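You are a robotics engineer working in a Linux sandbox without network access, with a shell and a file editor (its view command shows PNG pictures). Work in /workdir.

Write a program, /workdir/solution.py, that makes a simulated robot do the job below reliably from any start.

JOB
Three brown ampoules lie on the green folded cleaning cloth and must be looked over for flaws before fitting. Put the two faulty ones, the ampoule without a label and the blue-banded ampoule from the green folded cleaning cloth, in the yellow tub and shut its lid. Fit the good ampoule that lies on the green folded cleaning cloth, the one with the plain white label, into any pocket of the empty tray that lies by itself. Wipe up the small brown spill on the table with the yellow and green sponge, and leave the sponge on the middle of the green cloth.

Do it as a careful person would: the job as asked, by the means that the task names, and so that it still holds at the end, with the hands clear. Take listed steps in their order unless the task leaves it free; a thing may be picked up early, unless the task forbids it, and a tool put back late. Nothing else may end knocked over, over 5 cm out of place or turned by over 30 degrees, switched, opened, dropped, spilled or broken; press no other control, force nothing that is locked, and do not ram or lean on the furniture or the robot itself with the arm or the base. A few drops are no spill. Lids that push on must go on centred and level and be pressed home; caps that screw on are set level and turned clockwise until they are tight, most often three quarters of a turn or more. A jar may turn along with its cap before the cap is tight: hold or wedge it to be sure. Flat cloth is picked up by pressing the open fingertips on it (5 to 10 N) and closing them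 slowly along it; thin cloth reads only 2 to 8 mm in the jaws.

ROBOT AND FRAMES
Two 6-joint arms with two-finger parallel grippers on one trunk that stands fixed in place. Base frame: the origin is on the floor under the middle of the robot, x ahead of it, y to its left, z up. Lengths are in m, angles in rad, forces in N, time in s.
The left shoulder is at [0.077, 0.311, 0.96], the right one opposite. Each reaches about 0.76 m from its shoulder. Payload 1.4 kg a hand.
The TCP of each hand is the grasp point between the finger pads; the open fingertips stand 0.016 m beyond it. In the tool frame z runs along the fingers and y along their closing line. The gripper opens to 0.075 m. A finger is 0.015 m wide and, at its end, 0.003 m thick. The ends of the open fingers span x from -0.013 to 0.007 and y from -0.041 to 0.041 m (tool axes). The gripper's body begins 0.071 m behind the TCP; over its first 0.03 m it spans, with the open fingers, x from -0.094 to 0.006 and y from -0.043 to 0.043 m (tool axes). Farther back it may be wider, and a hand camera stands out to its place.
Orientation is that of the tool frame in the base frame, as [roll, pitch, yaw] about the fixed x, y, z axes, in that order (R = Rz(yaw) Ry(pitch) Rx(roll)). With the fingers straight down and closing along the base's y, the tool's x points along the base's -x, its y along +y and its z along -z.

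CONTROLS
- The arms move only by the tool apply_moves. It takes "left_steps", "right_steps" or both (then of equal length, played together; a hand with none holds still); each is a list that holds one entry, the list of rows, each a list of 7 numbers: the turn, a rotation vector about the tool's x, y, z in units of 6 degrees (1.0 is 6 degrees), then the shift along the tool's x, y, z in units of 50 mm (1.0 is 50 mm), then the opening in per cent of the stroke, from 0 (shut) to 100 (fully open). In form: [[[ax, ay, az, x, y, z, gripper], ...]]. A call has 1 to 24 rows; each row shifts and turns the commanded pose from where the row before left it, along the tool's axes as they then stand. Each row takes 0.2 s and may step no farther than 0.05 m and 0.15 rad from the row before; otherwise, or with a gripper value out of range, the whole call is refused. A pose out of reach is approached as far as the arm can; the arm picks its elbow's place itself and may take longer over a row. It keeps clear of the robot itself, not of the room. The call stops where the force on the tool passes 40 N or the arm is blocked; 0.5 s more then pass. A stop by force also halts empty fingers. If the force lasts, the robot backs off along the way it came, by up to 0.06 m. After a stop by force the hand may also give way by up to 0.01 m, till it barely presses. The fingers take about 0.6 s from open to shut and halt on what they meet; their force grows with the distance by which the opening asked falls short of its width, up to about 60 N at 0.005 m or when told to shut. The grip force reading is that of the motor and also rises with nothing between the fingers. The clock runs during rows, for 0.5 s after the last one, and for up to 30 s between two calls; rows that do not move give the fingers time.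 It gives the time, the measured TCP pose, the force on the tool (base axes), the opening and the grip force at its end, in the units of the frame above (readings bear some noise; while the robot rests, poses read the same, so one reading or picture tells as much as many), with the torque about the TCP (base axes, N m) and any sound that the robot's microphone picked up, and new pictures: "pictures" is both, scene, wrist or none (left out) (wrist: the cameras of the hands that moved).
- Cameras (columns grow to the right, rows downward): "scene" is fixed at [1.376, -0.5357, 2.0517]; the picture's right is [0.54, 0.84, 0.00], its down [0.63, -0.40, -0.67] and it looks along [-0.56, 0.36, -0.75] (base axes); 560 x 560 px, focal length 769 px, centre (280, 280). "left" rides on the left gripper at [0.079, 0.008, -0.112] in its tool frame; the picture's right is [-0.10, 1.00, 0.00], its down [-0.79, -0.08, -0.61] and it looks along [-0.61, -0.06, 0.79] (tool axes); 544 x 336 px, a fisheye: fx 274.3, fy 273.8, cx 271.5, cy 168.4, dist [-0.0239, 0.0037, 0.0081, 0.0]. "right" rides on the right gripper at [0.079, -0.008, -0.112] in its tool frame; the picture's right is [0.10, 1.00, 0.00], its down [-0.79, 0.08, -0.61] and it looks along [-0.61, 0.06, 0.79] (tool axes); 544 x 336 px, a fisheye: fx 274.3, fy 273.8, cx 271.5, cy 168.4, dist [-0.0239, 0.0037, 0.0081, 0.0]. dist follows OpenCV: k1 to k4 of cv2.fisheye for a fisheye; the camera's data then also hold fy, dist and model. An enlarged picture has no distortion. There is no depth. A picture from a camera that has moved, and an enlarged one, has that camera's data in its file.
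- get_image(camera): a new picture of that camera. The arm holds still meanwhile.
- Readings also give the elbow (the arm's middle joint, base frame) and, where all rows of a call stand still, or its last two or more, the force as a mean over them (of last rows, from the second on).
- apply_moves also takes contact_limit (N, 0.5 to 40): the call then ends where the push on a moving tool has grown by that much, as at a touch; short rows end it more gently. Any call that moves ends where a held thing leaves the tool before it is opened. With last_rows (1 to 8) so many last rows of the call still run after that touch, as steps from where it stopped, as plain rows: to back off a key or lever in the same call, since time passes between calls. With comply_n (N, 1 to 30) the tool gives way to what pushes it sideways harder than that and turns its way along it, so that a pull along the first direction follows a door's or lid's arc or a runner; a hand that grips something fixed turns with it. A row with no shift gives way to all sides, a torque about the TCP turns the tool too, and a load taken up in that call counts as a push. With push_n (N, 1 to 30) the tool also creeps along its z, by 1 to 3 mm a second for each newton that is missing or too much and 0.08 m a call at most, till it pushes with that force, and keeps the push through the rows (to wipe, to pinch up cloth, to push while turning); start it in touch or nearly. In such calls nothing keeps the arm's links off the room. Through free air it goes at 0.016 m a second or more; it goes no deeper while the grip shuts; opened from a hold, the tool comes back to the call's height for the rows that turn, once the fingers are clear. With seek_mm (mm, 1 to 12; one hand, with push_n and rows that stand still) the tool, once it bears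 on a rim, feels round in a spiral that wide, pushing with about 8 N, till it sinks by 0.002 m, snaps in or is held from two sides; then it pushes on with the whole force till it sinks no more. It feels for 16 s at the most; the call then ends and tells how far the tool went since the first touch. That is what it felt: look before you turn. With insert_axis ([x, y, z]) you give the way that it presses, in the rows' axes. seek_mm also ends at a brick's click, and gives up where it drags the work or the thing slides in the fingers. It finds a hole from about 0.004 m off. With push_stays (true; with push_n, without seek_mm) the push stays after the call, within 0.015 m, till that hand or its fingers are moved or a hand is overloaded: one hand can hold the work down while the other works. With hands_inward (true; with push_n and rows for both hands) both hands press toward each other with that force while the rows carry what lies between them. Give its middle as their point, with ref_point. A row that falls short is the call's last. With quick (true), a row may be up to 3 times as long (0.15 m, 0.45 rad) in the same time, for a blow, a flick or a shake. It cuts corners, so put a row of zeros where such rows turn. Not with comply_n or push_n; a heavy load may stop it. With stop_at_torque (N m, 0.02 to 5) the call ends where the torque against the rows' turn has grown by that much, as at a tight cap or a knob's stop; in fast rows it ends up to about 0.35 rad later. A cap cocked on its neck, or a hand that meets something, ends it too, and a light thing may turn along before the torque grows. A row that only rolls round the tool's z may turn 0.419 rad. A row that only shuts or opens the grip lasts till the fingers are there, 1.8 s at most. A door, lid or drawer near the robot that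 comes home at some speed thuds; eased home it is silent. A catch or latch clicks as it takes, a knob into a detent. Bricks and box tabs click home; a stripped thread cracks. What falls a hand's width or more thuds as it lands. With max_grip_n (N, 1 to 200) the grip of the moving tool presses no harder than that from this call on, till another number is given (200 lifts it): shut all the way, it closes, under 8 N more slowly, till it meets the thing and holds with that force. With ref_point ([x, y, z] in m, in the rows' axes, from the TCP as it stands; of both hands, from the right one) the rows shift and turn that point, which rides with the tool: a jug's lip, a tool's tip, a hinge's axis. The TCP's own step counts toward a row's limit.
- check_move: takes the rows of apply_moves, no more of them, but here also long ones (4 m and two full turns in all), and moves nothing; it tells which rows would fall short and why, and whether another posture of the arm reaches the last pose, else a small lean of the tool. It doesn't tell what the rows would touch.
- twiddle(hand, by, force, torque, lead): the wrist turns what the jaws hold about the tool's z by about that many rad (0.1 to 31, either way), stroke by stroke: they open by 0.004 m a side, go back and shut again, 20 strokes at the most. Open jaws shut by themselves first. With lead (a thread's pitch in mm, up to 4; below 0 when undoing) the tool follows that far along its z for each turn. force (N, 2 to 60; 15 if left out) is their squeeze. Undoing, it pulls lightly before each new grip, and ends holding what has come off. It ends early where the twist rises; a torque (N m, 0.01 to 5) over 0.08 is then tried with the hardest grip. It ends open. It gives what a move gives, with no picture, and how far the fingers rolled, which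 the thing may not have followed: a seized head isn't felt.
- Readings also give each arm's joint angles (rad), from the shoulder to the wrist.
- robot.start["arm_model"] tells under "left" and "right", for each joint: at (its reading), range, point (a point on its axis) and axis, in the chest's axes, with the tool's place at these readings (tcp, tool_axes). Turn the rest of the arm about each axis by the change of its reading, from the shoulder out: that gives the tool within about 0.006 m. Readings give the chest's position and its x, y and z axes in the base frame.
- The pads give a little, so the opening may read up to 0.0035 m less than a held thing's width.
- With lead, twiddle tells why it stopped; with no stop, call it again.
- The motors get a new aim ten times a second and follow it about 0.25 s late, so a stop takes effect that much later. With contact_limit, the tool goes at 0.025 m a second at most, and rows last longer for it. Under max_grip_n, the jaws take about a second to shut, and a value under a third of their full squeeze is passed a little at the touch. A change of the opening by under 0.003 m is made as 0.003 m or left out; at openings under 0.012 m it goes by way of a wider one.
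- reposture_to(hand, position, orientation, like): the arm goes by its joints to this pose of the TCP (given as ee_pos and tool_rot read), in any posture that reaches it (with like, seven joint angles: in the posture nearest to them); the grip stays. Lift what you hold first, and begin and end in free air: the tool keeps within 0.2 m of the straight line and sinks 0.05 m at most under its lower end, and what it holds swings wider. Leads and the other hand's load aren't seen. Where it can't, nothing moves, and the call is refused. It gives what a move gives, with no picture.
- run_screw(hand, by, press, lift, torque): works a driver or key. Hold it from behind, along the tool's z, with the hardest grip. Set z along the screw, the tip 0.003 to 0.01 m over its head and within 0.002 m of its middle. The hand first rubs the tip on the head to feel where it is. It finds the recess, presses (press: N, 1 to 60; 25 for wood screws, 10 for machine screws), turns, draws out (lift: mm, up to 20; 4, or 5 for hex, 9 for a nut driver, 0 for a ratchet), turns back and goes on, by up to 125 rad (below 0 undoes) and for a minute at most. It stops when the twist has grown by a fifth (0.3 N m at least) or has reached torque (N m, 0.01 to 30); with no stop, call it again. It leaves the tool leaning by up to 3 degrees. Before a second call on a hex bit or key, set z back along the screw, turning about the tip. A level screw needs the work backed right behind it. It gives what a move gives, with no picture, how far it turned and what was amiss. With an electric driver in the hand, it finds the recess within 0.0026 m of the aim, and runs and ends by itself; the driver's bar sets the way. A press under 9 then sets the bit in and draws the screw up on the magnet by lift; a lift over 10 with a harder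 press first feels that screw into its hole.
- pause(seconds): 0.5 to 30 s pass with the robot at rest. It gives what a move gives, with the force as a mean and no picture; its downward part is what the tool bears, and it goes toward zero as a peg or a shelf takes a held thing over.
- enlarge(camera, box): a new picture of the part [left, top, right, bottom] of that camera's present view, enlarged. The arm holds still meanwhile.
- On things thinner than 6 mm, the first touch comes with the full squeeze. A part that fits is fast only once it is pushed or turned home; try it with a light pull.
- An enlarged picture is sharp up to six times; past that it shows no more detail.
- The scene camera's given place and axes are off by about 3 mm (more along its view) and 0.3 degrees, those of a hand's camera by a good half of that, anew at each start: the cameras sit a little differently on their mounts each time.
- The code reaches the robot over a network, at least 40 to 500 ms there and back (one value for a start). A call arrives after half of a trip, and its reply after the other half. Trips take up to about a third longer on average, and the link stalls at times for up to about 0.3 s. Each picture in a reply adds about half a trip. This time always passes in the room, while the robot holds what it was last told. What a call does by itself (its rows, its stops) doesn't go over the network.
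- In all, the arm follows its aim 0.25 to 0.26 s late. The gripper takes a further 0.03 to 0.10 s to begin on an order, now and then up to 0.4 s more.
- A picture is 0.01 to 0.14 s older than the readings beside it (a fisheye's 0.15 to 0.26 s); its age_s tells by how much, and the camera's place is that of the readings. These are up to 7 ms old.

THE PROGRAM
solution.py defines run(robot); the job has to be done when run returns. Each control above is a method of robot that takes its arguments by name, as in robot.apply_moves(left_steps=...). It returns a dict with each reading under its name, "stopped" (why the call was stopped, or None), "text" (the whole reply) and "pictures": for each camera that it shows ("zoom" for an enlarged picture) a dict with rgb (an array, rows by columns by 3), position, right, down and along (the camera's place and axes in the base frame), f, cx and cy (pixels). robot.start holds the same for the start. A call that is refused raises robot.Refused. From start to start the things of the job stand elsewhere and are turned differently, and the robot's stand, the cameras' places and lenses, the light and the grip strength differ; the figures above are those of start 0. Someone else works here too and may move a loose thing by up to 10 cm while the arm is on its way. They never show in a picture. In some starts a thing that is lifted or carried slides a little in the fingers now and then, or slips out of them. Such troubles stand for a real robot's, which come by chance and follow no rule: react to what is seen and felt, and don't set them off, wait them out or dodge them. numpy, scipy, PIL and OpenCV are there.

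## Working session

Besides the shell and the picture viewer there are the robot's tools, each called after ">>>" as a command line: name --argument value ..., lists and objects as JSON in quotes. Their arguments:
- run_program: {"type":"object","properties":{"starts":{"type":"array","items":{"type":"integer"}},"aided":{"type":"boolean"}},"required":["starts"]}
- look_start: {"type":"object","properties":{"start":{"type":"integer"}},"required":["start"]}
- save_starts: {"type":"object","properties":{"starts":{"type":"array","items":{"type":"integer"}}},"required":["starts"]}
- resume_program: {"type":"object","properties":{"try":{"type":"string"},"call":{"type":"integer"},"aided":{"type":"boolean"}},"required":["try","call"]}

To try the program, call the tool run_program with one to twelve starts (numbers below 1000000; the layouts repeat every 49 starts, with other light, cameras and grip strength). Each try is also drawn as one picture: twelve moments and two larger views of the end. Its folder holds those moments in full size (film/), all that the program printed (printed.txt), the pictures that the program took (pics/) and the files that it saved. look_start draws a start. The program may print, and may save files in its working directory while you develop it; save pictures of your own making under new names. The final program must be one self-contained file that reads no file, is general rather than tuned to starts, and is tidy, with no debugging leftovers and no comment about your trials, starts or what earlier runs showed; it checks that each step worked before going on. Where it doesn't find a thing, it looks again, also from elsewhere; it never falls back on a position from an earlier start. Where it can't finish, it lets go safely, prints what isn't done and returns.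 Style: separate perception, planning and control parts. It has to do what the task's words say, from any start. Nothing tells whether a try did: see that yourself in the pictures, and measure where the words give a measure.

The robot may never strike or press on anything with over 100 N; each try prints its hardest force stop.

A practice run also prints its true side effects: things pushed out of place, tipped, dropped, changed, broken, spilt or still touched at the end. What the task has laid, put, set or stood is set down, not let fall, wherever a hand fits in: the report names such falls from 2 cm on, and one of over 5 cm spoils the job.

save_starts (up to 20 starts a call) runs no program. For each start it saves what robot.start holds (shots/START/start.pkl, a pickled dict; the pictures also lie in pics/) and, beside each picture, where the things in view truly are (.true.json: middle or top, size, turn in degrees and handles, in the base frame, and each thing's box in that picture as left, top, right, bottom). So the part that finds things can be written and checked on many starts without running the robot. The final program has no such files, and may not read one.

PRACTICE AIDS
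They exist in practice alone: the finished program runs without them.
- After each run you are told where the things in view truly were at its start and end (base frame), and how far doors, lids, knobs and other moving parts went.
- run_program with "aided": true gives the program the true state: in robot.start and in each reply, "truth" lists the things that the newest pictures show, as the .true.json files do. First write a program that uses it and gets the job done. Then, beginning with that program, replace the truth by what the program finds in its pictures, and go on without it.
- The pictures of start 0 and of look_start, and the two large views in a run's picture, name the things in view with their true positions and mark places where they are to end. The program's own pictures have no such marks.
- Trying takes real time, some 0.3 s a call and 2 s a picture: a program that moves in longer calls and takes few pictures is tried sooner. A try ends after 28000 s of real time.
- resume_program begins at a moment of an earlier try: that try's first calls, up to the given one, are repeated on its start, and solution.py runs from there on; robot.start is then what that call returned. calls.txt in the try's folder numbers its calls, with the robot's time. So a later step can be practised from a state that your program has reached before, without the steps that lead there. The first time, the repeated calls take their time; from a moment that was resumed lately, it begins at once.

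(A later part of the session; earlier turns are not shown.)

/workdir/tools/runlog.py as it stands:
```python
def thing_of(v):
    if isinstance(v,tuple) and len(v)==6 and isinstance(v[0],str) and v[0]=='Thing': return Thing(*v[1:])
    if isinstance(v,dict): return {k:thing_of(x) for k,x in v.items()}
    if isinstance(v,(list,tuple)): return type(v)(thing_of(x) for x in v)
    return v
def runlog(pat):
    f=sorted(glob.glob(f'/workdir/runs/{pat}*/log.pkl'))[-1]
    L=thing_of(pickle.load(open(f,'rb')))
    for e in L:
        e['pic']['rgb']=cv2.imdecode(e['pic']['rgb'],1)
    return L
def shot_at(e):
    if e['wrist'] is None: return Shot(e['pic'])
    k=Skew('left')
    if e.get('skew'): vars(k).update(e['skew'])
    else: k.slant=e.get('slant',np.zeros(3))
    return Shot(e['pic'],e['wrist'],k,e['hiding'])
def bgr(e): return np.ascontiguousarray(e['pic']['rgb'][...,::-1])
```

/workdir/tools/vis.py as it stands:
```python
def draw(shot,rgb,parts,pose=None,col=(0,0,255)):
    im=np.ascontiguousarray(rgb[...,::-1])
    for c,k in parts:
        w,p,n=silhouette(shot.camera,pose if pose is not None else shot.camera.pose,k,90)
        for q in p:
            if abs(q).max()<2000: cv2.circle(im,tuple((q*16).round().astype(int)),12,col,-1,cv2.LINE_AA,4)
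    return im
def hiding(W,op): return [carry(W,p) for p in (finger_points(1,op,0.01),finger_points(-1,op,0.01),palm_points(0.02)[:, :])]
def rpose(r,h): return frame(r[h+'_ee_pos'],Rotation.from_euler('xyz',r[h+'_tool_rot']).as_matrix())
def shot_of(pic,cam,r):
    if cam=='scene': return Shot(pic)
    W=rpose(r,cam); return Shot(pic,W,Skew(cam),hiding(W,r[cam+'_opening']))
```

```bash
cd /workdir && cat src/d_world.py; cat tools/debug.py; cat tools/tr.sh
```

```text
# =============================================================================
# Perception: what is known of the things
# =============================================================================

NAMES = ("cloth", "tub", "tray", "sponge", "spill")
LID_OPEN = np.radians(120)


class World:
    """The things by name, kept up to date from pictures. Ampoules go by their labels."""

    def __init__(self):
        self.things = {}

    def covers(self, name, places, margin=0.0):
        """Whether places lie over the cloth, the tray or the tub."""
        thing, half = self.things[name], {"cloth": CLOTH_HALF, "tray": TRAY_HALF, "tub": TUB_HALF}[name]
        local = (places[..., :2] - thing.position[:2]) @ thing.pose[:2, :2]
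        return np.all(np.abs(local) < np.add(half, margin), axis=-1)

    def _match_sponge(self, shot, guess, reach):
        """The best match, as (score, thing), on the table or on the cloth."""
        on_table = replace(guess, position=np.append(guess.position[:2], TABLE_Z), ground="table")
        matches = search(shot, on_table, reach, allowed=lambda places: ~self.covers("cloth", places, 0.02))
        if reach and self.covers("cloth", guess.position, 0.06):
            on_cloth = replace(guess, position=self.things["cloth"].position + CLOTH_HEIGHT * UP, ground="cloth")
            matches += search(shot, on_cloth, 0.09)
        return max(matches, key=lambda match: match[0])

    @staticmethod
    def _match_tub(shot, guess, reach):
        """The best match, as (score, thing); the fingers may hide so much that only the known pose fits."""
        score, found = search(shot, guess, reach)[0]
        (known,), (shares,), _ = refine(shot, [guess])
        if shares[0] < 0.55 or shares[0] < confirmation(shot, found)[0] - 0.1:
            return score, found
        return max(search(shot, known, 0.005)[0][0], 0.55), known

    def _match(self, shot, guess, reach, lid_moved):
        if guess.kind == "sponge" and "cloth" in self.things:
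            return self._match_sponge(shot, guess, reach)
        if guess.kind != "tub" or reach is None:
            return search(shot, guess, reach)[0]
        matches = [self._match_tub(shot, guess, reach)]
        if lid_moved:
            tub = matches[0][1]
            matches.append(self._match_tub(shot, replace(tub, lid=lid_angle(shot, tub)), reach))
            matches.sort(key=lambda match: -match[0] - confirmation(shot, match[1]).mean())
        return matches[0]

    def sight(self, shot, guesses, reach, lid_moved=False):
        """Find and fit things near their guesses. Returns those that the picture confirms; sets the shot's slant."""
        matches = {name: self._match(shot, guess, reach, lid_moved) for name, guess in guesses.items()}
        matches = {name: match for name, match in matches.items() if match[0] > SURE_MATCH[match[1].kind]}
        found = {name: thing for name, (_, thing) in matches.items() if not parts_of(thing)}
        sharp = [name for name in matches if name not in found]
        if sharp:
            fitted, shares, slant = refine(shot, [matches[name][1] for name in sharp])
            qualities = [max(share.mean(), share[0]) for share in shares]       # a white lid often has no outline
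            good = {name: thing for name, thing, quality in zip(sharp, fitted, qualities)
                    if quality > 0.35 and quality + matches[name][0] > 1.15}
            if good and shot.wrist is not None:
                before = shot.camera.project([thing.position for thing in found.values()] or np.zeros((0, 3)))
                shot.take_slant(slant)
                found = {name: replace(thing, position=shot.camera.cast(pixel, thing.position[2]))
                         for (name, thing), pixel in zip(found.items(), before)}
            found.update(good)
        if "tray" in found:                 # the pockets' wide ends face the robot
            found["tray"] = replace(found["tray"], yaw=wrap(found["tray"].yaw, np.pi))
        return found

    def survey(self, shot, names):
        """Search a whole picture for things. Returns the names that are still missing."""
        missing = []
        for name in names:
            guess = self.things.get(name) or Thing(name, TABLE_Z * UP, lid=LID_OPEN)
            found = self.sight(shot, {name: guess}, None)
            self.things.update(found)
            missing += [name] * (not found)
        return missing

    def observe(self, shot, target=None, lid_moved=False):
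        """Bring the things near a hand's camera up to date. Returns the names that were seen."""
        camera = shot.camera
        guesses = {name: thing for name, thing in self.things.items() if name in NAMES and (name == target or (
            np.linalg.norm(thing.position - camera.pose[:3, 3]) < 0.4 and camera.sees(camera.project(thing.position), 20)))}
        found = self.sight(shot, guesses, 0.12, lid_moved)
        self.things.update(found)
        return set(found)

    def notice_moves(self, shot):
        """Take over from the fixed camera what has clearly been moved."""
        for name in NAMES[:-1]:
            if name in self.things:
                thing = self.sight(shot, {name: self.things[name]}, 0.14).get(name)
                if thing and np.linalg.norm(thing.position - self.things[name].position) > 0.035:
                    self.things[name] = thing

    def _label_of(self, shot, ampoule):
        """An ampoule's label; where the view is too flat to read it, that of the one last seen at its place."""
        if abs(unit(ampoule.position - shot.camera.pose[:3, 3]) @ ampoule.pose[:3, 0]) < 0.72:
            return read_label(shot, ampoule)
        for label, known in self.things.items():
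            along, across, _ = np.abs(carry(np.linalg.inv(ampoule.pose), known.position))
            if known.kind == "ampoule" and along < 0.03 and across < 0.02:
                return label
        return None

    def observe_ampoules(self, shot, near, reach, wanted):
        """Find the ampoules around a place and read their labels. Returns whether `wanted` is among them."""
        levels = [("cloth", CLOTH_HEIGHT, None),
                  ("plastic", TRAY_HEIGHT - 0.005, lambda places: self.covers("tray", places, 0.003)),
                  ("table", 0.0, lambda places: ~self.covers("tray", places, 0.003))]
        if self.things["tub"].lid < 0.2:
            levels.append(("plastic", TUB_HEIGHT + LID_THICKNESS, lambda places: self.covers("tub", places)))
        for ground, height, allowed in levels:
            guess = Thing("ampoule", np.append(near[:2], TABLE_Z + height + AMPOULE_RADIUS), ground=ground)
            matches = [thing for score, thing in search(shot, guess, reach, 3, allowed)[::-1] if score > SURE_AMPOULE[ground]]
            if matches:
                fitted, shares, slant = refine(shot, matches)
                shot.take_slant(slant)
                seen = {self._label_of(shot, thing): thing for thing, share in zip(fitted, shares)
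                        if share.mean() > (0.4 if ground == "plastic" else 0.3)}
                self.things.update({label: thing for label, thing in seen.items()
                                    if label == wanted or label and ground == "cloth"})
                if wanted in seen:
                    return True
        return False

    def free_places(self, shots, radius):
        """Places, as rows of x, y, z, around which the pictures show `radius` of bare wood."""
        cell = 0.005
        grid = np.stack(np.meshgrid(*(np.arange(a, b, cell) for a, b in NEAR_AREA.T), indexing="ij"), axis=-1)
        bare = np.any([shot.top_view(shot.colours["wood"], grid, TABLE_Z) > 0.4 for shot in shots], axis=0)
        room = cell * ndimage.distance_transform_edt(np.pad(ndimage.binary_closing(bare), 1))[1:-1, 1:-1]
        places = grid[::2, ::2][room[::2, ::2] > radius]
        if "spill" in self.things:
            places = places[np.linalg.norm(places - self.things["spill"].position[:2], axis=1) > radius + 0.03]
        return np.column_stack([places, np.full(len(places), TABLE_Z)])


def spill_left(shot, spill):
    """The area of the spill that a picture still shows, its middle, and whether its place is in plain view."""
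    cell = 0.002
    grid = spill.position[:2] + np.stack(np.meshgrid(*[span(-0.08, 0.08, cell)] * 2, indexing="ij"), axis=-1)
    tea, wood = (shot.top_view(shot.colours[colour], grid, TABLE_Z) > 0.4 for colour in ("tea", "wood"))
    bare = ndimage.binary_fill_holes(ndimage.binary_opening(wood | tea))
    red, _, light = (view - ndimage.median_filter(view, 17) for view in
                     (shot.top_view(tone, grid, TABLE_Z) for tone in np.moveaxis(shot.tones, -1, 0)))
    away = np.linalg.norm(grid - spill.position[:2], axis=-1)
    stain = (tea | (light < -0.09) & (red > 0.03)) & ndimage.binary_erosion(bare, iterations=3) & (away < 0.055)
    stain = ndimage.binary_opening(stain, np.ones((2, 2)))
    middle = np.append(grid[stain].mean(axis=0), TABLE_Z) if stain.any() else spill.position
    return stain.sum() * cell ** 2, middle, bare[away < 0.04].mean() > 0.97


# ---- development wrapper (never part of the final file)
import functools, pickle, time as _time, traceback
np.set_printoptions(precision=4, suppress=True, linewidth=170)
LOG = []; STATE = {'tag': '', 'truth': None, 'calls': 0}
_DBG = open('debug.txt', 'w')
def dbg(*a): print(f"[{STATE['calls']:3d}]", *a, file=_DBG, flush=True)
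_call = Link.call
def call(self, name, **kw):
    r = _call(self, name, **kw); STATE['calls'] += 1
    if r.get('truth'): STATE['truth'] = r['truth']
    extra = [l[:140] for l in r['text'].split('\n') if 'heard' in l or 'out of reach' in l]
    o = tuple(round(r.get(h + '_opening', 0), 3) for h in HANDS)
    if name == 'apply_moves' and STATE.get('o') and max(abs(a - b) for a, b in zip(o, STATE['o'])) > 0.0015 and len(next(iter(kw.values()))[0]) > 1: dbg('   opening', o)
    if 'left_opening' in r: STATE['o'] = o
    if r.get('stopped') or extra: dbg('   !', r.get('stopped') or '', extra)
    return r
Link.call = call
_shot = Shot.__init__
def shot_init(self, picture, reading=None, skew=None, hiding=()):
    self.index = len(LOG)
    p = dict(picture); p['rgb'] = cv2.imencode('.png', picture['rgb'])[1]
    LOG.append(dict(tag=STATE['tag'], pic=p, wrist=reading, hiding=hiding, truth=STATE['truth'], call=STATE['calls'], skew=skew and dict(vars(skew))))
    _shot(self, picture, reading, skew, hiding)
Shot.__init__ = shot_init
def fmt(v):
    if isinstance(v, Thing): return f"{v.kind}{(v.position*1000).round().astype(int).tolist()} y{np.degrees(v.yaw):.0f}" + (f" lid{np.degrees(v.lid):.0f}" if v.kind == 'tub' else '')
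    if isinstance(v, Arm): return v.hand[0].upper()
    if isinstance(v, Shot): return f"#{v.index}"
    if isinstance(v, Plan): return f"Plan({v.cost:.1f})"
    if isinstance(v, np.ndarray) and v.shape == (4, 4): return f"tip{(tip_of(v)*1000).round().astype(int).tolist()} t{np.degrees(np.arccos(np.clip(-v[2,2],-1,1))):.0f}"
    if isinstance(v, np.ndarray): return str((v*1000).round(1).tolist()) if v.size < 5 else 'arr'
    if isinstance(v, dict): return '{' + ', '.join(fmt(x) for x in v.values()) + '}'
    if isinstance(v, (list, tuple)): return '(' + ', '.join(fmt(x) for x in v) + ')'
    if isinstance(v, (float, np.floating)): return f"{v:.3g}"
    if callable(v) or isinstance(v, (World, Worker, Planner)): return ''
    return str(v)
def trace(owner, name, enter=False, args=True, after=None):
    f = getattr(owner, name) if owner else globals()[name]
    @functools.wraps(f)
    def g(*a, **k):
        text = name + ' ' + (' '.join(filter(None, map(fmt, a))) if args else ' '.join(fmt(x) for x in a if isinstance(x, (Shot, Arm, str))))
        if enter: STATE['tag'] = name; dbg('>', text)
        if a and isinstance(a[0], Shot) or len(a) > 1 and isinstance(a[1], Shot):
            LOG[next(x for x in a if isinstance(x, Shot)).index].setdefault('uses', []).append((name, [dict(x.things) if isinstance(x, World) else x for x in a if not isinstance(x, Shot)]))
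        r = f(*a, **k)
        if not enter: dbg('   ', text, '->', fmt(r), after(*a) if after else '')
        return r
    if owner: setattr(owner, name, g)
    else: globals()[name] = g
for n in ('take_stock', 'discard', 'shut_lid', 'push_lid', 'fit_good_ampoule', 'check_seat', 'wipe', 'rest_sponge', 'pick', 'lay', 'lay_aside', 'drag_sponge', 'inspect', 'find_ampoule', 'survey', 'recover'):
    if hasattr(Job, n): trace(Job, n, True)
def true_seat(job, arm=None):
    T = STATE['truth'] or []; am = [t for t in T if t['name'] == 'ampoule' and t['centre'][0] < 0.62]; tr = [t for t in T if t['name'] == 'empty ampoule tray' and 'centre' in t and t['centre'][2] < 0.726]
    s = ''
    if arm:
        est = carry(np.linalg.inv(job.things['tray'].pose), (arm.pose @ arm.load[2])[:3, 3]); h = arm.load[2]
        s = f"est {fmt(est)} held {fmt(h[:3,3])} {np.degrees(np.arctan2(-h[2,0],-h[0,0])):.0f}"
    if am and tr:
        true = np.subtract(am[0]['centre'], [*tr[0]['centre'][:2], 0.72]) @ turn(np.radians(tr[0]['yaw'] + 90) * UP)
        s += f" TRUE {fmt(true)} tray {fmt(np.array(tr[0]['centre'][:2]))}" + (f" ERR {fmt(true - est)}" if arm else '')
    return s
trace(Skew, 'learn', args=False, after=lambda s, *a: s.hand + fmt(s.shift) + fmt(s.twist)); trace(Job, 'sight_heel', after=true_seat); trace(Job, 'tub_is_below'); trace(Job, 'go', after=lambda job, arm, goal: fmt(tip_of(arm.pose) - tip_of(goal)))
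trace(Arm, 'lower', after=lambda arm, *a: fmt(arm.pose) + f" F{arm.link.reading[arm.hand+'_wrist_force']}"); trace(Arm, 'grip', after=lambda arm, *a: f'{arm.opening} {fmt(arm.pose)}')
trace(World, 'sight', args=False); trace(World, 'observe_ampoules', args=False, after=lambda w, *a: fmt({k: v for k, v in w.things.items() if v.kind == 'ampoule'}))
_refine = refine
def refine(shot, things):
    r = _refine(shot, things); LOG[shot.index].setdefault('fits', []).append((things, r)); dbg('      refine', fmt(shot), [t.kind for t in things], [x.round(2).tolist() for x in r[1]], fmt(r[2])); return r
trace(None, 'spill_left', args=False); trace(None, 'lies_seated', args=False, after=lambda *a: true_seat(None)); trace(None, 'fit_ampoule', args=False) if 0 else None
_print = print
def print(*a, **k):
    _print(*a, **k)
    if 'file' not in k:
        dbg('PRINT', *a)
        if any(isinstance(x, Exception) and not isinstance(x, Trouble) for x in a): _print(traceback.format_exc())
def MAIN(job): job.run()
def run(robot):
    t0 = _time.time()
    try: MAIN(Job(robot))
    finally:
        dbg('cpu', _time.process_time(), 'wall', _time.time() - t0)
        def plain(v):
            if isinstance(v, Thing): return ('Thing', v.kind, v.position, v.yaw, v.lid, v.ground)
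            if isinstance(v, dict): return {k: plain(x) for k, x in v.items()}
            if isinstance(v, (list, tuple)): return type(v)(plain(x) for x in v)
            return v
        pickle.dump(plain(LOG), open('log.pkl', 'wb'))
#!/bin/sh
# tools/tr.sh RUN from to
grep -v "refine\|^\[...\]     go [LR] tip\[260" /workdir/runs/$1/debug.txt | awk -v a=$2 -v b=$3 '{n=substr($0,2,index($0,"]")-2)+0} n>=a && n<=b' | sed 's/  */ /g; s/-> None//; s/observe_ampoules/amp/' | cut -c1-${4:-170}
```

```bash
cd /workdir && cat src/f_control.py; cat src/c_camera.py
```

```text
# =============================================================================
# Control: moving the arms and taking pictures
# =============================================================================

JOINT_FRICTION = np.array([0.003, 0.013, 0.010, 0.006, 0.005, 0.005])      # rad of command lost to friction
GRIP_WIDTHS = {"ampoule": (0.007, 0.0125), "sponge": (0.027, 0.068)}       # what the jaws read on a square grip


class Trouble(Exception):
    """A step did not go as planned."""


class Slipped(Trouble):
    """The load has left the fingers."""


class Link:
    """The connection to the robot, with its newest reading and the sounds that it has heard."""

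    def __init__(self, robot):
        self.robot, self.reading, self.sounds, self.at_rest = robot, dict(robot.start), "", True

    def call(self, name, **arguments):
        try:
            reply = getattr(self.robot, name)(**arguments)
        except self.robot.Refused as refusal:
            raise Trouble(f"the robot refused a call ({refusal})") from refusal
        self.at_rest = name != "apply_moves"
        if "left_ee_pos" in reply:
            self.reading = reply
        self.sounds += " ".join(line for line in reply["text"].splitlines() if "heard" in line)
        return reply

    def scene(self):
        return Shot(self.call("get_image", camera="scene")["pictures"]["scene"])


class Arm:
    """One arm. It takes and gives true poses, which are its readings corrected by its `skew`."""

    def __init__(self, link, hand):
        self.link, self.hand, self.skew = link, hand, Skew(hand)
        self.aim, self.aim_known = self.reading, True       # the robot's commanded pose, tracked row by row
        self.width = self.opening                           # the commanded opening
        self.load = None                                    # (name, kind, pose in the tool's axes)
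        self.fisheye = Camera(link.reading["pictures"][hand])
        self.mount = np.linalg.inv(self.reading) @ self.fisheye.pose

    @property
    def reading(self):
        values = self.link.reading
        return frame(values[self.hand + "_ee_pos"], Rotation.from_euler("xyz", values[self.hand + "_tool_rot"]).as_matrix())

    @property
    def pose(self):
        return self.skew.true_pose(self.reading)

    @property
    def opening(self):
        return self.link.reading[self.hand + "_opening"]

    @property
    def hull(self):
        return hull_of(max(self.opening, 0.0), *(self.load[1:] if self.load else ()))

    def holds_anything(self):
        return self.opening > 0.002

    def holds_well(self, kind):
        """Whether the jaws stand as wide as a square grip on this kind of thing leaves them."""
        low, high = GRIP_WIDTHS[kind]
        return low < self.opening < high

    def _send(self, aims, **options):
        """Play commanded poses as rows. Returns whether all of them were within reach."""
        percent = float(np.clip(100 * self.width / STROKE, 0, 100))
        for first in range(0, len(aims), 24):
            chain = np.array([self.aim, *aims[first:first + 24]])
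            steps = np.linalg.inv(chain[:-1]) @ chain[1:]
            rows = np.column_stack([np.degrees(turn_of(steps[:, :3, :3])) / 6, steps[:, :3, 3] / 0.05, [percent] * len(steps)])
            reply = self.link.call("apply_moves", **{self.hand + "_steps": [rows.tolist()]}, **options)
            short = any("out of reach" in key for key in reply)
            self.aim = self.reading if reply["stopped"] or short else chain[-1]
            self.aim_known &= not (reply["stopped"] or short)
            if self.load and ("left the tool" in (reply["stopped"] or "") or not self.holds_anything()):
                raise Slipped(f"the {self.load[1]} slipped from the fingers")
            if reply["stopped"]:
                raise Trouble(f"the {self.hand} arm was stopped ({reply['stopped']})")
            if short:
                return False
        return True

    def follow(self, poses):
        """Lead the tool through poses, aiming each joint beyond them by what friction will take."""
        start = now = solve_arm(self.hand, self.reading)
        slack = solve_arm(self.hand, self.aim) - now
        limit = np.clip(np.abs(slack), JOINT_FRICTION, 1.8 * JOINT_FRICTION)
        low, high = np.where(slack < 0, -limit, -JOINT_FRICTION), np.where(slack > 0, limit, JOINT_FRICTION)
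        aims = [self.aim]
        for joints in solve_arm(self.hand, self.skew.reading(np.asarray(poses))):
            slack, now = np.clip(slack + 8 * (joints - now), low, high), joints
            aims.extend(line_between(aims[-1], arm_links(self.hand, joints + slack)[3], 0.04, 0.14))
        known = self.aim_known
        reached = self._send(aims[1:])
        if reached and not known and np.abs(now - start).max() > 0.1:
            self.aim, self.aim_known = arm_links(self.hand, solve_arm(self.hand, self.reading) + slack)[3], True
        return reached

    def move(self, goal, step=0.015):
        return self.follow(line_between(self.pose, goal, step))

    def settle(self, goal, tolerance=0.0015, tries=3):
        """Move straight to a pose and correct until the fingertips read within the tolerance."""
        for _ in range(tries):
            if np.linalg.norm(tip_of(self.pose) - tip_of(goal)) < tolerance and gap_between(self.pose, goal)[1] < 0.03:
                break
            self.move(goal, 0.01)

    def lower(self, start, depth, lag=0.004, step=0.003, until=lambda: False):
        """Feel down from a pose until the tool trails by `lag`. Returns whether it met something."""
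        for drop in span(step, depth, step):
            goal = shifted(start, -drop * UP)
            self.follow([goal])
            if until() or (tip_of(self.pose) - tip_of(goal))[2] > lag:
                return True
        return False

    def ease(self, height=0.0):
        """Take the push off what the tool has met, and bring the fingertips up to `height` if they are lower."""
        self.move(shifted(self.pose, (max(height - tip_of(self.pose)[2], 0) + 0.0005) * UP), 0.003)

    def grip(self, width, force=None):
        """Set the jaws, waiting until they are there."""
        self.width = width
        self._send([self.aim], **({} if force is None else {"max_grip_n": force}))

    def release(self, width):
        self.load = None
        self.grip(width)

    def look(self, point=None, radius=None, masked=True):
        """A picture from the hand's camera: the whole of it, or enlarged to show `radius` around a point."""
        if not self.link.at_rest:
            self.link.call("pause", seconds=0.5)
        if point is None:
            picture = self.link.call("get_image", camera=self.hand)["pictures"][self.hand]
        else:
            lens, size = self.pose @ self.mount, self.fisheye.size
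            half = min(self.fisheye.focal[0] * np.arctan(radius / np.linalg.norm(point - lens[:3, 3])), size[1] / 2 - 1)
            centre = np.clip(self.fisheye.project(point, lens), half, size - half - 1)
            box = [int(edge) for edge in (*(centre - half), *(centre + half))]
            picture = self.link.call("enlarge", camera=self.hand, box=box)["pictures"]["zoom"]
        own = [finger_points(side, self.opening, 0.02) for side in (1, -1)] + [palm_points(0.02)]
        if self.load:
            own.append(carry(self.load[2], 1.1 * skin_of(self.load[1])))
        return Shot(picture, self.reading, self.skew, [carry(self.reading, points) for points in own] if masked else ())


# =============================================================================
# Perception: cameras and colours
# =============================================================================

class Camera:
    """A pinhole or fisheye camera at a pose (axes: right, down, along)."""

    def __init__(self, picture):
        axes = np.column_stack([picture["right"], picture["down"], picture["along"]])
        self.pose = frame(picture["position"], Rotation.from_matrix(axes).as_matrix())
        self.focal = np.array([picture["f"], picture.get("fy", picture["f"])])
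        self.centre = np.array([picture["cx"], picture["cy"]]) - 0.5
        self.size = np.array(picture["rgb"].shape[1::-1])
        self.lens = None
        if picture.get("model") == "fisheye":
            angle = np.linspace(0, 1.5, 300)
            self.lens = angle, angle * np.polyval([*picture["dist"][::-1], 1.0], angle ** 2)

    def project(self, points, pose=None):
        """Pixels of points in the base frame."""
        pose = self.pose if pose is None else pose
        local = (np.asarray(points) - pose[:3, 3]) @ pose[:3, :3]
        if self.lens is None:
            flat = local[..., :2] / np.maximum(local[..., 2:], 1e-3)
        else:
            off_axis = np.arctan2(np.linalg.norm(local[..., :2], axis=-1), local[..., 2])
            flat = unit(local[..., :2]) * np.interp(off_axis, *self.lens)[..., None]
        return self.centre + self.focal * flat

    def rays(self, pixels):
        """Unit directions, in the base frame, in which pixels look."""
        flat = (np.asarray(pixels, float) - self.centre) / self.focal
        if self.lens is not None:
            off_axis = np.interp(np.linalg.norm(flat, axis=-1), *self.lens[::-1])
            flat = unit(flat) * np.tan(off_axis)[..., None]
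        return unit(np.concatenate([flat, np.ones_like(flat[..., :1])], axis=-1)) @ self.pose[:3, :3].T

    def cast(self, pixels, height):
        """Where the pixels' rays meet a level plane."""
        rays = self.rays(pixels)
        return self.pose[:3, 3] + rays * (height - self.pose[2, 3]) / np.minimum(rays[..., 2:], -1e-3)

    def sees(self, pixels, border=0):
        return np.all((pixels >= border) & (pixels <= self.size - 1 - border), axis=-1)


def ramp(value, low, high):
    return np.clip((value - low) / (high - low), 0, 1)


def sample(image, pixels, outside=0.0):
    """Bilinear look-up of an image at a two-dimensional array of pixels."""
    return cv2.remap(image, pixels.astype(np.float32), None, cv2.INTER_LINEAR,
                     borderMode=cv2.BORDER_CONSTANT, borderValue=[outside] * 4)


class Shot:
    """A picture, with its colours measured against the wood of the table."""

    WOOD = np.array([0.12, -0.48, 0.0])      # log(R/G), log(B/G), log(G)
    CLOTH = np.array([-0.52, -0.50, -0.42])

    def __init__(self, picture, reading=None, skew=None, hiding=()):
        """A hand's picture comes with that hand's `reading` and `skew`; `hiding` lists point sets in the way."""
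        self.camera, self.wrist, self.slant, self.tilt_doubt = Camera(picture), None, np.zeros(3), 0.0
        self.clear = np.ones(picture["rgb"].shape[:2], np.float32)
        for points in hiding:
            cv2.fillConvexPoly(self.clear, cv2.convexHull(self.camera.project(points).round().astype(np.int32)), 0)
        if skew:
            self.wrist, self.mount = skew.usual_pose(reading), np.linalg.inv(reading) @ self.camera.pose
            self.tilt_doubt = 0.02 if skew.learnt else 0.07
            self.take_slant(skew.slant)
        margin = 2 * int(0.008 * self.camera.focal[0]) + 1
        self.clear = cv2.erode(self.clear, np.ones((margin, margin)))
        log = np.log(cv2.GaussianBlur(picture["rgb"].astype(np.float32), (0, 0), 0.7) + 4)
        self.tones = np.dstack([log[..., 0] - log[..., 1], log[..., 2] - log[..., 1], log[..., 1]])
        self.tones -= self._cast().astype(np.float32)
        self.colours = self._colours()

    def _cast(self):
        """The picture's colour cast and exposure, from the wood or else the cloth."""
        tones = self.tones[::3, ::3][self.clear[::3, ::3] > 0]
        red, blue, light = tones.T
        wood = (red > -0.06) & (red < 0.33) & (blue < -0.24) & (blue > -0.85) & (light > np.log(105))
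        for mask, nominal in ((wood, self.WOOD), (red < -0.25, self.CLOTH)):
            if mask.mean() > 0.04:
                return np.median(tones[mask], axis=0) - nominal
        return np.array([0.0, 0.0, np.log(200)])

    def _colours(self):
        """For each colour, how well (0 to 1) every pixel shows it."""
        red, blue, light = np.moveaxis(self.tones, -1, 0)
        neutral = ramp(-np.abs(red), -0.28, -0.16) * ramp(light, -1.2, -0.9)
        pale = neutral * ramp(blue, -0.38, -0.22)
        shaded_white = neutral * ramp(blue + 0.35 * np.clip(-light, 0, 0.4), -0.40, -0.26)
        mustard = ramp(-blue, 0.63, 0.85) * ramp(red, -0.12, -0.02)
        amber = ramp(red - blue, 0.35, 0.85) * ramp(light, -2.0, -1.5)
        glass = ramp(red - blue, 0.15, 0.4) * np.maximum(ramp(red, 0.16, 0.26), ramp(-light, 0.45, 0.7))
        glass = np.maximum(glass, ramp(-light, 1.1, 1.4))
        wood = ramp(blue, -0.88, -0.70) * ramp(-blue, 0.20, 0.32) * ramp(red, -0.12, 0.0) * ramp(-red, -0.30, -0.20)
        wood *= ramp(light, -1.1, -0.8)
        green, not_green = ramp(-red, 0.10, 0.27) * ramp(-blue, 0.0, 0.12), ramp(red, -0.44, -0.24)
        scourer = green * ramp(cv2.GaussianBlur(blue - 0.65 * red, (0, 0), 1.2), -0.125, -0.045)
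        return {
            "wood": wood, "not wood": 1 - wood, "amber": amber, "glass": glass, "not glass": 1 - glass, "pale": pale,
            "green": green, "not green": not_green, "scourer": scourer, "not scourer": 1 - scourer,
            "on cloth": not_green * (1 - wood * ramp(light, -0.7, -0.4)), "paper": neutral * ramp(blue - red, -0.25, -0.12),
            "plastic": pale * ramp(-light, -0.08, 0.04), "dark": ramp(-light, -0.7, 0.5),
            "mustard": mustard, "tub": np.maximum(mustard, 0.5 * shaded_white),
            "white": shaded_white, "lid": np.maximum(shaded_white, 0.5 * mustard),
            "tea": ramp(red + 0.17 * blue, 0.055, 0.095) * ramp(-blue, 0.55, 0.70),
            "blue": ramp(blue - red, 0.35, 0.70) * ramp(blue, 0.05, 0.20),
        }

    def pose_with(self, slant):
        """The camera's pose if the hand stands `slant` off its usual skew."""
        return self.camera.pose if self.wrist is None else slanted(self.wrist, slant) @ self.mount

    def take_slant(self, slant):
        self.slant, self.camera.pose = slant, self.pose_with(slant)

    def top_view(self, image, grid, height):
        """An image laid on a level plane; zero where the camera cannot see the plane."""
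        pixels = self.camera.project(np.dstack([grid, np.full(grid.shape[:2], height)]))
        return sample(image * self.clear, pixels)
```

```bash
cd /workdir && cat src/d_finding.py; cat tools/lib.py tools/show.py
```

```text
# =============================================================================
# Perception: finding things in a picture and fitting their outlines
# =============================================================================

WORK_AREA = np.array([[0.20, -0.56], [0.80, 0.42]])
NEAR_AREA = np.array([[0.20, -0.45], [0.62, 0.42]])      # where low work within easy reach lies
SYMMETRY = {"cloth": np.pi / 2, "sponge": np.pi, "tray": np.pi, "spill": 0.0, "tub": 2 * np.pi, "ampoule": 2 * np.pi}
SURE_MATCH = {"cloth": 0.6, "sponge": 0.65, "tray": 0.6, "spill": 0.5, "tub": 0.45}
SURE_AMPOULE = {"cloth": 0.55, "table": 0.65, "plastic": 0.5}      # by the ground that it lies on
RIM_SWELL = 0.025       # the glass's glow makes an ampoule look this much nearer than it is
SPONGE_COLOURS = {"table": "green", "cloth": "scourer"}
AMPOULE_COLOURS = {"cloth": ("on cloth", "green", "not green"),      # ground: inside, around, within the outline
                   "table": ("not wood", "wood", "not wood"), "plastic": ("glass", "not glass", "glass")}


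def patches_of(thing):
    """What a thing looks like from afar: (colour, weight, points on one level)."""
    if thing.kind == "cloth":
        return [("green", 1, sheet_of(CLOTH_HALF, CLOTH_HEIGHT, 0.005, 0.008)),
                ("not green", 0.4, rim_of(CLOTH_HALF, CLOTH_HEIGHT / 2, 0.003, 0.012))]
    if thing.kind == "sponge":
        top = SPONGE_COLOURS[thing.ground]
        return [(top, 1, sheet_of(SPONGE_HALF, SPONGE_HEIGHT, 0.003, 0.003)),
                ("not " + top, 1, rim_of(SPONGE_HALF, SPONGE_HEIGHT - 0.003, 0.003, 0.008))]
    if thing.kind == "tray":
        return [("plastic", 1, sheet_of(TRAY_HALF, TRAY_HEIGHT, 0.003, 0.003)),
                ("wood", 1, rim_of(TRAY_HALF, TRAY_HEIGHT, 0.003, 0.009))]
    if thing.kind == "spill":
        ring = heading(np.arange(48) * np.pi / 24)
        return [("tea", 1, np.vstack([ring * r for r in (0.004, 0.009, 0.014)])), ("wood", 0.6, ring * 0.034)]
    if thing.kind == "tub":
        across = span(0.005 - LID_HALF_WIDTH, LID_HALF_WIDTH - 0.005, 0.003)
        lid = [carry(lid_frame(thing.lid), lattice([out], across, [0.002])) for out in (0.02, 0.05, 0.08)]
        return ([("tub", 1, rim_of(TUB_HALF, z, 0.003, -0.005)) for z in (0.006, 0.045, 0.089)]
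                + [("lid", 0.5, row) for row in lid])
    inside, around, _ = AMPOULE_COLOURS[thing.ground]
    body = lattice(span(-0.023, 0.002, 0.001), span(-0.0035, 0.0035, 0.001), [0])
    if inside == "glass":
        body = body[(np.abs(body[:, 0] + 0.011) > 0.0095) & (np.abs(body[:, 1]) < 0.003)]      # leaves out the label
    beside = np.vstack([lattice(span(-0.024, 0.002, 0.001), [-0.0085, 0.0085], [0]),
                        lattice(span(0.008, 0.026, 0.001), [-0.0055, 0.0055], [0]),
                        lattice([-0.033, 0.030], span(-0.005, 0.005, 0.001), [0])])
    head = lattice(span(0.008, 0.022, 0.001), [-0.001, 0, 0.001], [0])
    return [(inside, 1, body), (inside, 0.6, head), (around, 1.6, beside)]


def parts_of(thing):
    """A thing's convex parts that have a sharp outline: (colour, corners in the base frame)."""
    parts = []
    if thing.kind == "sponge":
        parts = [(SPONGE_COLOURS[thing.ground], block(SPONGE_HALF, SPONGE_HEIGHT - 0.006, SPONGE_HEIGHT, 0.005))]
    elif thing.kind == "tray":
        parts = [("pale", block(TRAY_HALF, TRAY_HEIGHT - TRAY_SKIRT, TRAY_HEIGHT))]
    elif thing.kind == "tub":
        parts = [("mustard", block(TUB_HALF, 0.0, TUB_HEIGHT)), ("white", lid_corners(thing.lid))]
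    elif thing.kind == "ampoule":
        body = AMPOULE_FOOT if thing.ground == "plastic" else AMPOULE_BODY
        glow = [0, 0.0008 * (thing.ground == "table")]         # the glass's rim looks like the wood
        parts = [(AMPOULE_COLOURS[thing.ground][2], revolved(profile - glow)) for profile in (body, AMPOULE_HEAD)]
    return [(colour, carry(thing.pose, corners)) for colour, corners in parts]


def search(shot, thing, reach=None, count=1, allowed=None):
    """The best matches, as (score, thing), within `reach` of where `thing` lay or else anywhere.

    `allowed(places)` tells where it can lie at all.
    """
    cell = 0.0012 if thing.kind == "ampoule" else 0.003
    low, high = NEAR_AREA if thing.kind in ("cloth", "tray", "spill") else WORK_AREA
    if reach is not None:
        low, high = np.clip([thing.position[:2] - reach, thing.position[:2] + reach], low, high)
    patches = patches_of(thing)
    pad = int(max(np.linalg.norm(points[:, :2], axis=1).max() for _, _, points in patches) / cell) + 2
    axes = [np.arange(a - pad * cell, b + (pad + 1) * cell, cell) for a, b in zip(low, high)]
    grid = np.stack(np.meshgrid(*axes, indexing="ij"), axis=-1)
    views = [shot.top_view(2 * shot.colours[colour] - 1, grid, thing.position[2] + points[0, 2])
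             for colour, _, points in patches]
    total, period = sum(weight for _, weight, _ in patches), SYMMETRY[thing.kind]
    best, best_yaw = np.full(grid.shape[:2], -1.0), np.zeros(grid.shape[:2])
    for yaw in thing.yaw + (wrap(np.arange(0, period - 0.01, np.pi / 24), period) if period else np.zeros(1)):
        score = 0
        for view, (_, weight, points) in zip(views, patches):
            kernel = np.zeros((2 * pad + 1,) * 2, np.float32)
            np.add.at(kernel, tuple(pad + np.round(points @ turn(yaw * UP)[:2].T / cell).astype(int).T), 1)
            score = score + cv2.filter2D(view, -1, kernel * (weight / total / max(len(points), 1)), borderType=0)
        if thing.kind == "tub" and reach:       # with its lid down it looks much the same from all sides
            score = score - 0.05 * abs(yaw - thing.yaw)
        best_yaw[score > best] = yaw
        best = np.maximum(best, score)
    best[np.any((grid < low - cell) | (grid > high + cell), axis=-1)] = -1
    if allowed:
        best[~allowed(grid)] = -1
    found = []
    for _ in range(count):
        index = np.unravel_index(best.argmax(), best.shape)
        position, yaw = np.append(grid[index], thing.position[2]), best_yaw[index]
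        found.append((best[index], replace(thing, position=position, yaw=yaw)))
        best[np.all(np.abs((grid - grid[index]) @ turn(yaw * UP)[:2, :2]) < (0.045, 0.009), axis=-1)] = -1
    return found


def silhouette(camera, pose, corners, count):
    """Samples along a convex part's silhouette: weights on its corners, pixels and outward normals."""
    hull = cv2.convexHull(camera.project(corners, pose).astype(np.float32), returnPoints=False).ravel()
    after = np.roll(hull, -1)
    ends = np.cumsum(np.linalg.norm(corners[after] - corners[hull], axis=1))
    along = np.interp((np.arange(count) + 0.5) / count * ends[-1], np.append(0, ends), np.arange(len(hull) + 1))
    edge, share = along.astype(int), along % 1
    weights = np.zeros((count, len(corners)))
    weights[np.arange(count), hull[edge]] += 1 - share
    weights[np.arange(count), after[edge]] += share
    points = weights @ corners
    pixels = camera.project(points, pose)
    tangent = unit(camera.project(points + 1e-4 * unit(corners[after[edge]] - corners[hull[edge]]), pose) - pixels)
    return weights, pixels, tangent[:, ::-1] * [1, -1]


def find_edges(shot, colour, pixels, normals, reach):
    """Along each normal, within `reach` pixels: where the colour ends, how clearly, and whether it is in view."""
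    offsets = np.arange(-int(reach) - 5, int(reach) + 6, dtype=float)
    track = pixels[:, None] + offsets[:, None] * normals[:, None]
    seen = sample(shot.clear, track) > 0.99
    step = ndimage.correlate1d(sample(shot.colours[colour], track), np.array([1, 1, 1, 0, 0, 0, -1, -1, -1]) / 3)
    step *= ndimage.minimum_filter1d(seen, 7) & (np.abs(offsets) <= reach)
    peak = np.argmax(step * np.exp(-0.5 * (offsets / (reach + 1)) ** 2), axis=1)
    change = np.linalg.norm(np.gradient(sample(shot.tones, track), axis=1) * [1.5, 1.0, 0.3], axis=-1)
    pull = change ** 4 * (np.abs(offsets - offsets[peak, None]) <= 2) + 1e-12 * (offsets == offsets[peak, None])
    return pull @ offsets / pull.sum(axis=1), step[np.arange(len(peak)), peak], seen[:, len(offsets) // 2]


def overlapped(outlines, normals):
    """For all samples on convex outlines: whether they lie within another outline, which may hide them."""
    beyond = np.einsum("nk,pmk->npm", outlines.reshape(-1, 2), normals) - np.sum(outlines * normals, axis=-1)
    within = beyond.max(axis=-1) < 1.5
    within[np.arange(len(within)), np.repeat(np.arange(len(outlines)), outlines.shape[1])] = False
    return within.any(axis=1)


def fit_outline(shot, scene, spread, reaches, expected=0.0, count=110):
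    """Fit parameters so that the silhouettes lie on the picture's edges.

    `scene(parameters)` gives the camera's pose and the convex parts; the parameters start at zero and
    should lie within `spread` of `expected`. `reaches` (m) are the ever narrower bands searched for edges.
    Returns the parameters and, for each part, the share of its visible outline that the picture confirms.
    """
    camera, spread, values = shot.camera, np.asarray(spread), np.zeros(len(spread))
    for reach in (*reaches, reaches[-1]):
        pose, parts = scene(values)
        scale = camera.focal[0] / np.linalg.norm(parts[0][1].mean(axis=0) - pose[:3, 3])
        band = max(reach * scale, 2.0)
        weights, outlines, edges = [], [], []
        for colour, corners in parts:
            mix, pixels, normals = silhouette(camera, pose, corners, count)
            offset, strength, seen = find_edges(shot, colour, pixels, normals, band)
            weights.append(mix)
            outlines.append(pixels)
            edges.append((normals, np.sum(pixels * normals, axis=1) + offset, strength, seen))
        normals, target, strength, seen = (np.concatenate(column) for column in zip(*edges))

        def misfit(trial):
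            trial_pose, trial_parts = scene(trial)
            points = np.vstack([mix @ corners for mix, (_, corners) in zip(weights, trial_parts)])
            return np.sum(camera.project(points, trial_pose) * normals, axis=1) - target

        for _ in range(4):
            error = misfit(values)
            slope = np.column_stack([misfit(values + 1e-3 * row) - error for row in np.diag(spread)]) / 1e-3
            trust = 0.25 * ramp(strength, 0.25, 0.6) / (1 + (error / (0.35 * band)) ** 2) ** 2
            trust *= min(1.0, (reaches[-1] * scale + 2) / band) ** 2
            values = values - spread * np.linalg.solve(slope.T @ (trust[:, None] * slope) + np.eye(len(spread)),
                                                       slope.T @ (trust * error) + (values - expected) / spread)
    confirmed = (strength > 0.3) & (np.abs(misfit(values)) < 0.6 * band)
    seen &= confirmed | ~overlapped(np.array(outlines), normals.reshape(-1, count, 2))
    confirmed, seen = (flags.reshape(-1, count).sum(axis=1) for flags in (confirmed, seen))
    return values, confirmed / np.maximum(seen, 0.4 * count)


def refine(shot, things):
    """Fit things that lie level, and with them the slant of the hand that took the picture.

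    Returns the fitted things, for each how well the picture confirms its parts, and the slant.
    """
    def moved(values):
        return [replace(thing, position=thing.position + [x, y, 0], yaw=thing.yaw + yaw, lid=thing.lid + lid)
                for thing, (x, y, yaw, lid) in zip(things, values[3:].reshape(-1, 4))]

    def scene(values):
        return shot.pose_with(shot.slant + values[:3]), [part for thing in moved(values) for part in parts_of(thing)]

    expected = np.append(-shot.slant, np.zeros(4 * len(things)))
    reaches = (0.012, 0.008, 0.004, 0.002, 0.0012)
    if things[0].kind == "ampoule":
        reaches = (0.003, 0.002, 0.001, 0.0006) if things[0].ground == "cloth" else (0.003, 0.002, 0.0012)
    if any(thing.kind in ("tub", "tray") for thing in things):
        spread = [shot.tilt_doubt + 1e-5] * 2 + [0.004]
    elif things[0].kind == "sponge" or things[0].ground == "cloth":      # their outlines tell little of the tilt
        spread = [0.006, 0.006, 0.003]
    else:                                   # too faint an outline to tell the slant by
        spread, expected = [1e-5] * 3, 0.0
    values, confirmed = fit_outline(shot, scene, spread + [0.02, 0.02, 0.2, 0.1] * len(things), reaches, expected)
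    ends = np.cumsum([len(parts_of(thing)) for thing in things])
    return moved(values), np.split(confirmed, ends[:-1]), shot.slant + values[:3]


def confirmation(shot, thing):
    """How well the picture confirms each part of a thing, once it is fitted."""
    return refine(shot, [thing])[1][0]


def track_tub(shot, tub):
    """The tub as a picture from close above shows it, and the hand's slant; None if it is not about there."""
    shifts = [np.zeros(3), *(0.012 * heading(np.arange(6) * np.pi / 3))]
    fits = [refine(shot, [replace(tub, position=tub.position + shift)]) for shift in shifts]
    (fitted,), (shares,), slant = max(fits, key=lambda fit: fit[1][0].sum())
    there = shares.mean() > 0.33 and np.linalg.norm(fitted.position - tub.position) < 0.025
    return replace(fitted, lid=tub.lid) if there else None, slant


def lid_angle(shot, tub):
    """The opening at which the lid of a located tub covers the most white and the least else."""
    evidence = (2 * shot.colours["white"] - 1) * shot.clear
    face = (0.1 * shot.camera.focal[0] / np.linalg.norm(tub.position + 0.1 * UP - shot.camera.pose[:3, 3])) ** 2

    def score(angle):
        outline = shot.camera.project(carry(tub.pose, lid_corners(angle))).round().astype(np.int32)
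        covered = cv2.fillConvexPoly(np.zeros_like(evidence), cv2.convexHull(outline), 1)
        return np.sum(evidence * covered) / face - 0.04 * abs(angle - tub.lid)

    return max(np.radians(np.arange(0, 126, 4)), key=score)


def read_label(shot, ampoule):
    """'bare', 'blue' or 'plain', from the colours along the side of the body that faces the camera."""
    facing = unit((shot.camera.pose[:3, 3] - ampoule.position) @ ampoule.pose[:3, :3] * [0, 1, 1])
    around = turn(span(-0.9, 0.9, 0.1)[:, None] * [1, 0, 0]) @ facing * AMPOULE_RADIUS
    along = span(-0.024, -0.004, 0.0004)
    pixels = shot.camera.project(carry(ampoule.pose, along[:, None, None] * [1, 0, 0] + around))
    band = ndimage.uniform_filter1d(sample(shot.colours["blue"], pixels).mean(axis=1), 4).max()
    paper = sample(shot.colours["paper"], pixels)[along > -0.015].mean()
    return "blue" if band > 0.4 else "plain" if paper > 0.45 else "bare"


def fit_ampoule(shot, lens, guess, play, parts):
    """Fit a labelled ampoule by two parts, foot and head. `lens` (the camera's pose) and `guess` share their axes.

    `play` tells how far the guess may be off along x, y and z and about y. Returns the pose and its quality.
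    """
    def moved(pose, values):
        return frame(pose[:3, 3] + values[..., :3], turn(values[..., 3:] * [0, 1, 0]) @ pose[:3, :3])

    trials = moved(guess, lattice(*(span(-most, most, step) for most, step in zip(play, (0.001, 0.001, 0.0015, 0.075)))))
    score = 0
    for (colour, corners), weight in zip(parts, (1.0, 0.8)):
        mix, _, normals = silhouette(shot.camera, lens, carry(guess, corners), 32)
        pixels = shot.camera.project(carry(trials, mix @ corners), lens)
        for side in (1, -1):
            shown = sample(shot.colours[colour], pixels - side * 0.006 * shot.camera.focal[0] * normals)
            score = score + side * weight * shown.mean(axis=1)
    best = trials[np.argmax(score)]

    def scene(values):
        return lens, [(colour, carry(moved(best, values), corners)) for colour, corners in parts]

    values, confirmed = fit_outline(shot, scene, np.clip(play, 1e-5, [0.003, 0.002, 0.003, 0.1]), (0.0015, 0.001, 0.0005))
    return moved(best, values), confirmed.mean()


def fit_held(shot, held):
    """The pose, in the tool's axes, of the ampoule between the fingers, and the fit's quality."""
    parts = [("amber", revolved(AMPOULE_FOOT)), ("dark", revolved(AMPOULE_HEAD))]
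    pose, quality = fit_ampoule(shot, shot.mount, held, (0.012, 0.002, 0.006, 0.45), parts)
    ray, former = pose[:3, 3] - shot.mount[:3, 3], held[:3, 3] - shot.mount[:3, 3]
    depth = (np.linalg.norm(ray) * (1 + RIM_SWELL) + former @ unit(ray)) / 2       # one picture tells depth poorly
    return frame(shot.mount[:3, 3] + depth * unit(ray), pose[:3, :3]), quality


def lies_seated(shot, tray, pocket):
    """Whether the picture shows an ampoule that lies flat in this pocket of the tray."""
    foot = revolved(AMPOULE_FOOT)
    parts = [("amber", foot[foot[:, 2] > -0.0015]), ("amber", revolved(AMPOULE_HEAD))]      # the tray hides the underside
    lens, seat = np.linalg.inv(tray.pose) @ shot.camera.pose, frame([0, pocket, SEATED_HEIGHT])
    pose, quality = fit_ampoule(shot, lens, seat, (0.015, 0.004, 0.0, 0.25), parts)
    along, across, slope = pose[0, 3], pose[1, 3] - pocket, np.degrees(pose[2, 0])
    return quality > 0.35 and -0.002 < along < 0.0033 and abs(across) < 0.002 and -5.5 < slope < 2.7
import glob,pickle,json,sys
sys.path.insert(0,'/workdir/tools')
for f in sorted(glob.glob('/workdir/src/*.py')): exec(compile(open(f).read(),f,'exec'))
from sheet import sheet
from layouts import layout,from_truth
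np.set_printoptions(precision=4,suppress=True,linewidth=170)
def start(i): return pickle.load(open(f'/workdir/shots/{i}/start.pkl','rb'))
exec(open('/workdir/tools/vis.py').read())
exec(open('/workdir/tools/runlog.py').read())
def tru(e,key):
    return [((np.array(t['centre'])*1000).round().astype(int).tolist(), t.get('yaw')) for t in (e['truth'] or []) if key in t['name'] and 'centre' in t and t['centre'][1]<0.5]
def true_sponge(e):
    t=[t for t in (e['truth'] or []) if t['name']=='sponge' and 'corners' in t]
    if not t: return None
    t=t[0]; c=np.array(t['corners'])[:,:2]; a,b=c[1]-c[0],c[2]-c[1]
    d=a if np.linalg.norm(a)>np.linalg.norm(b) else b
    z=t['centre'][2]-0.016
    return Thing('sponge',np.array([*t['centre'][:2],z]),np.arctan2(d[1],d[0]),ground='cloth' if z>0.735 else 'table')
def cloth_cases():
    out=[]
    for r in ['018_start62','018_start72','018_start88','019_start111','019_start117','020_start91','020_start58','020_start55','020_start98','020_start166']:
        for i,e in enumerate(runlog(r)):
            t=true_sponge(e)
            if e['wrist'] is not None and t and abs(t.position[2]-0.74)<0.002 and any(u[0]=='sight' and 'sponge' in u[1][1] for u in e.get('uses',[])): out.append((r,i,e,t))
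    return out
import sys; exec(open('/workdir/tools/lib.py').read())
L=runlog(sys.argv[1]); idx=eval(sys.argv[2]); cols=int(sys.argv[3]) if len(sys.argv)>3 else 3; sc=float(sys.argv[4]) if len(sys.argv)>4 else 1
ims=[]
for i in idx:
    e=L[i]; im=bgr(e)
    if len(sys.argv)>5:
        s=shot_at(e)
        for things,(fitted,q,sl) in e.get('fits',[]):
            im=draw(s,im[...,::-1],[p for t in fitted for p in parts_of(t)],s.pose_with(sl))
    ims.append(im)
sheet(ims,cols,'/tmp/v.png',sc,[f"#{i} {L[i]['tag']}" for i in idx])
```

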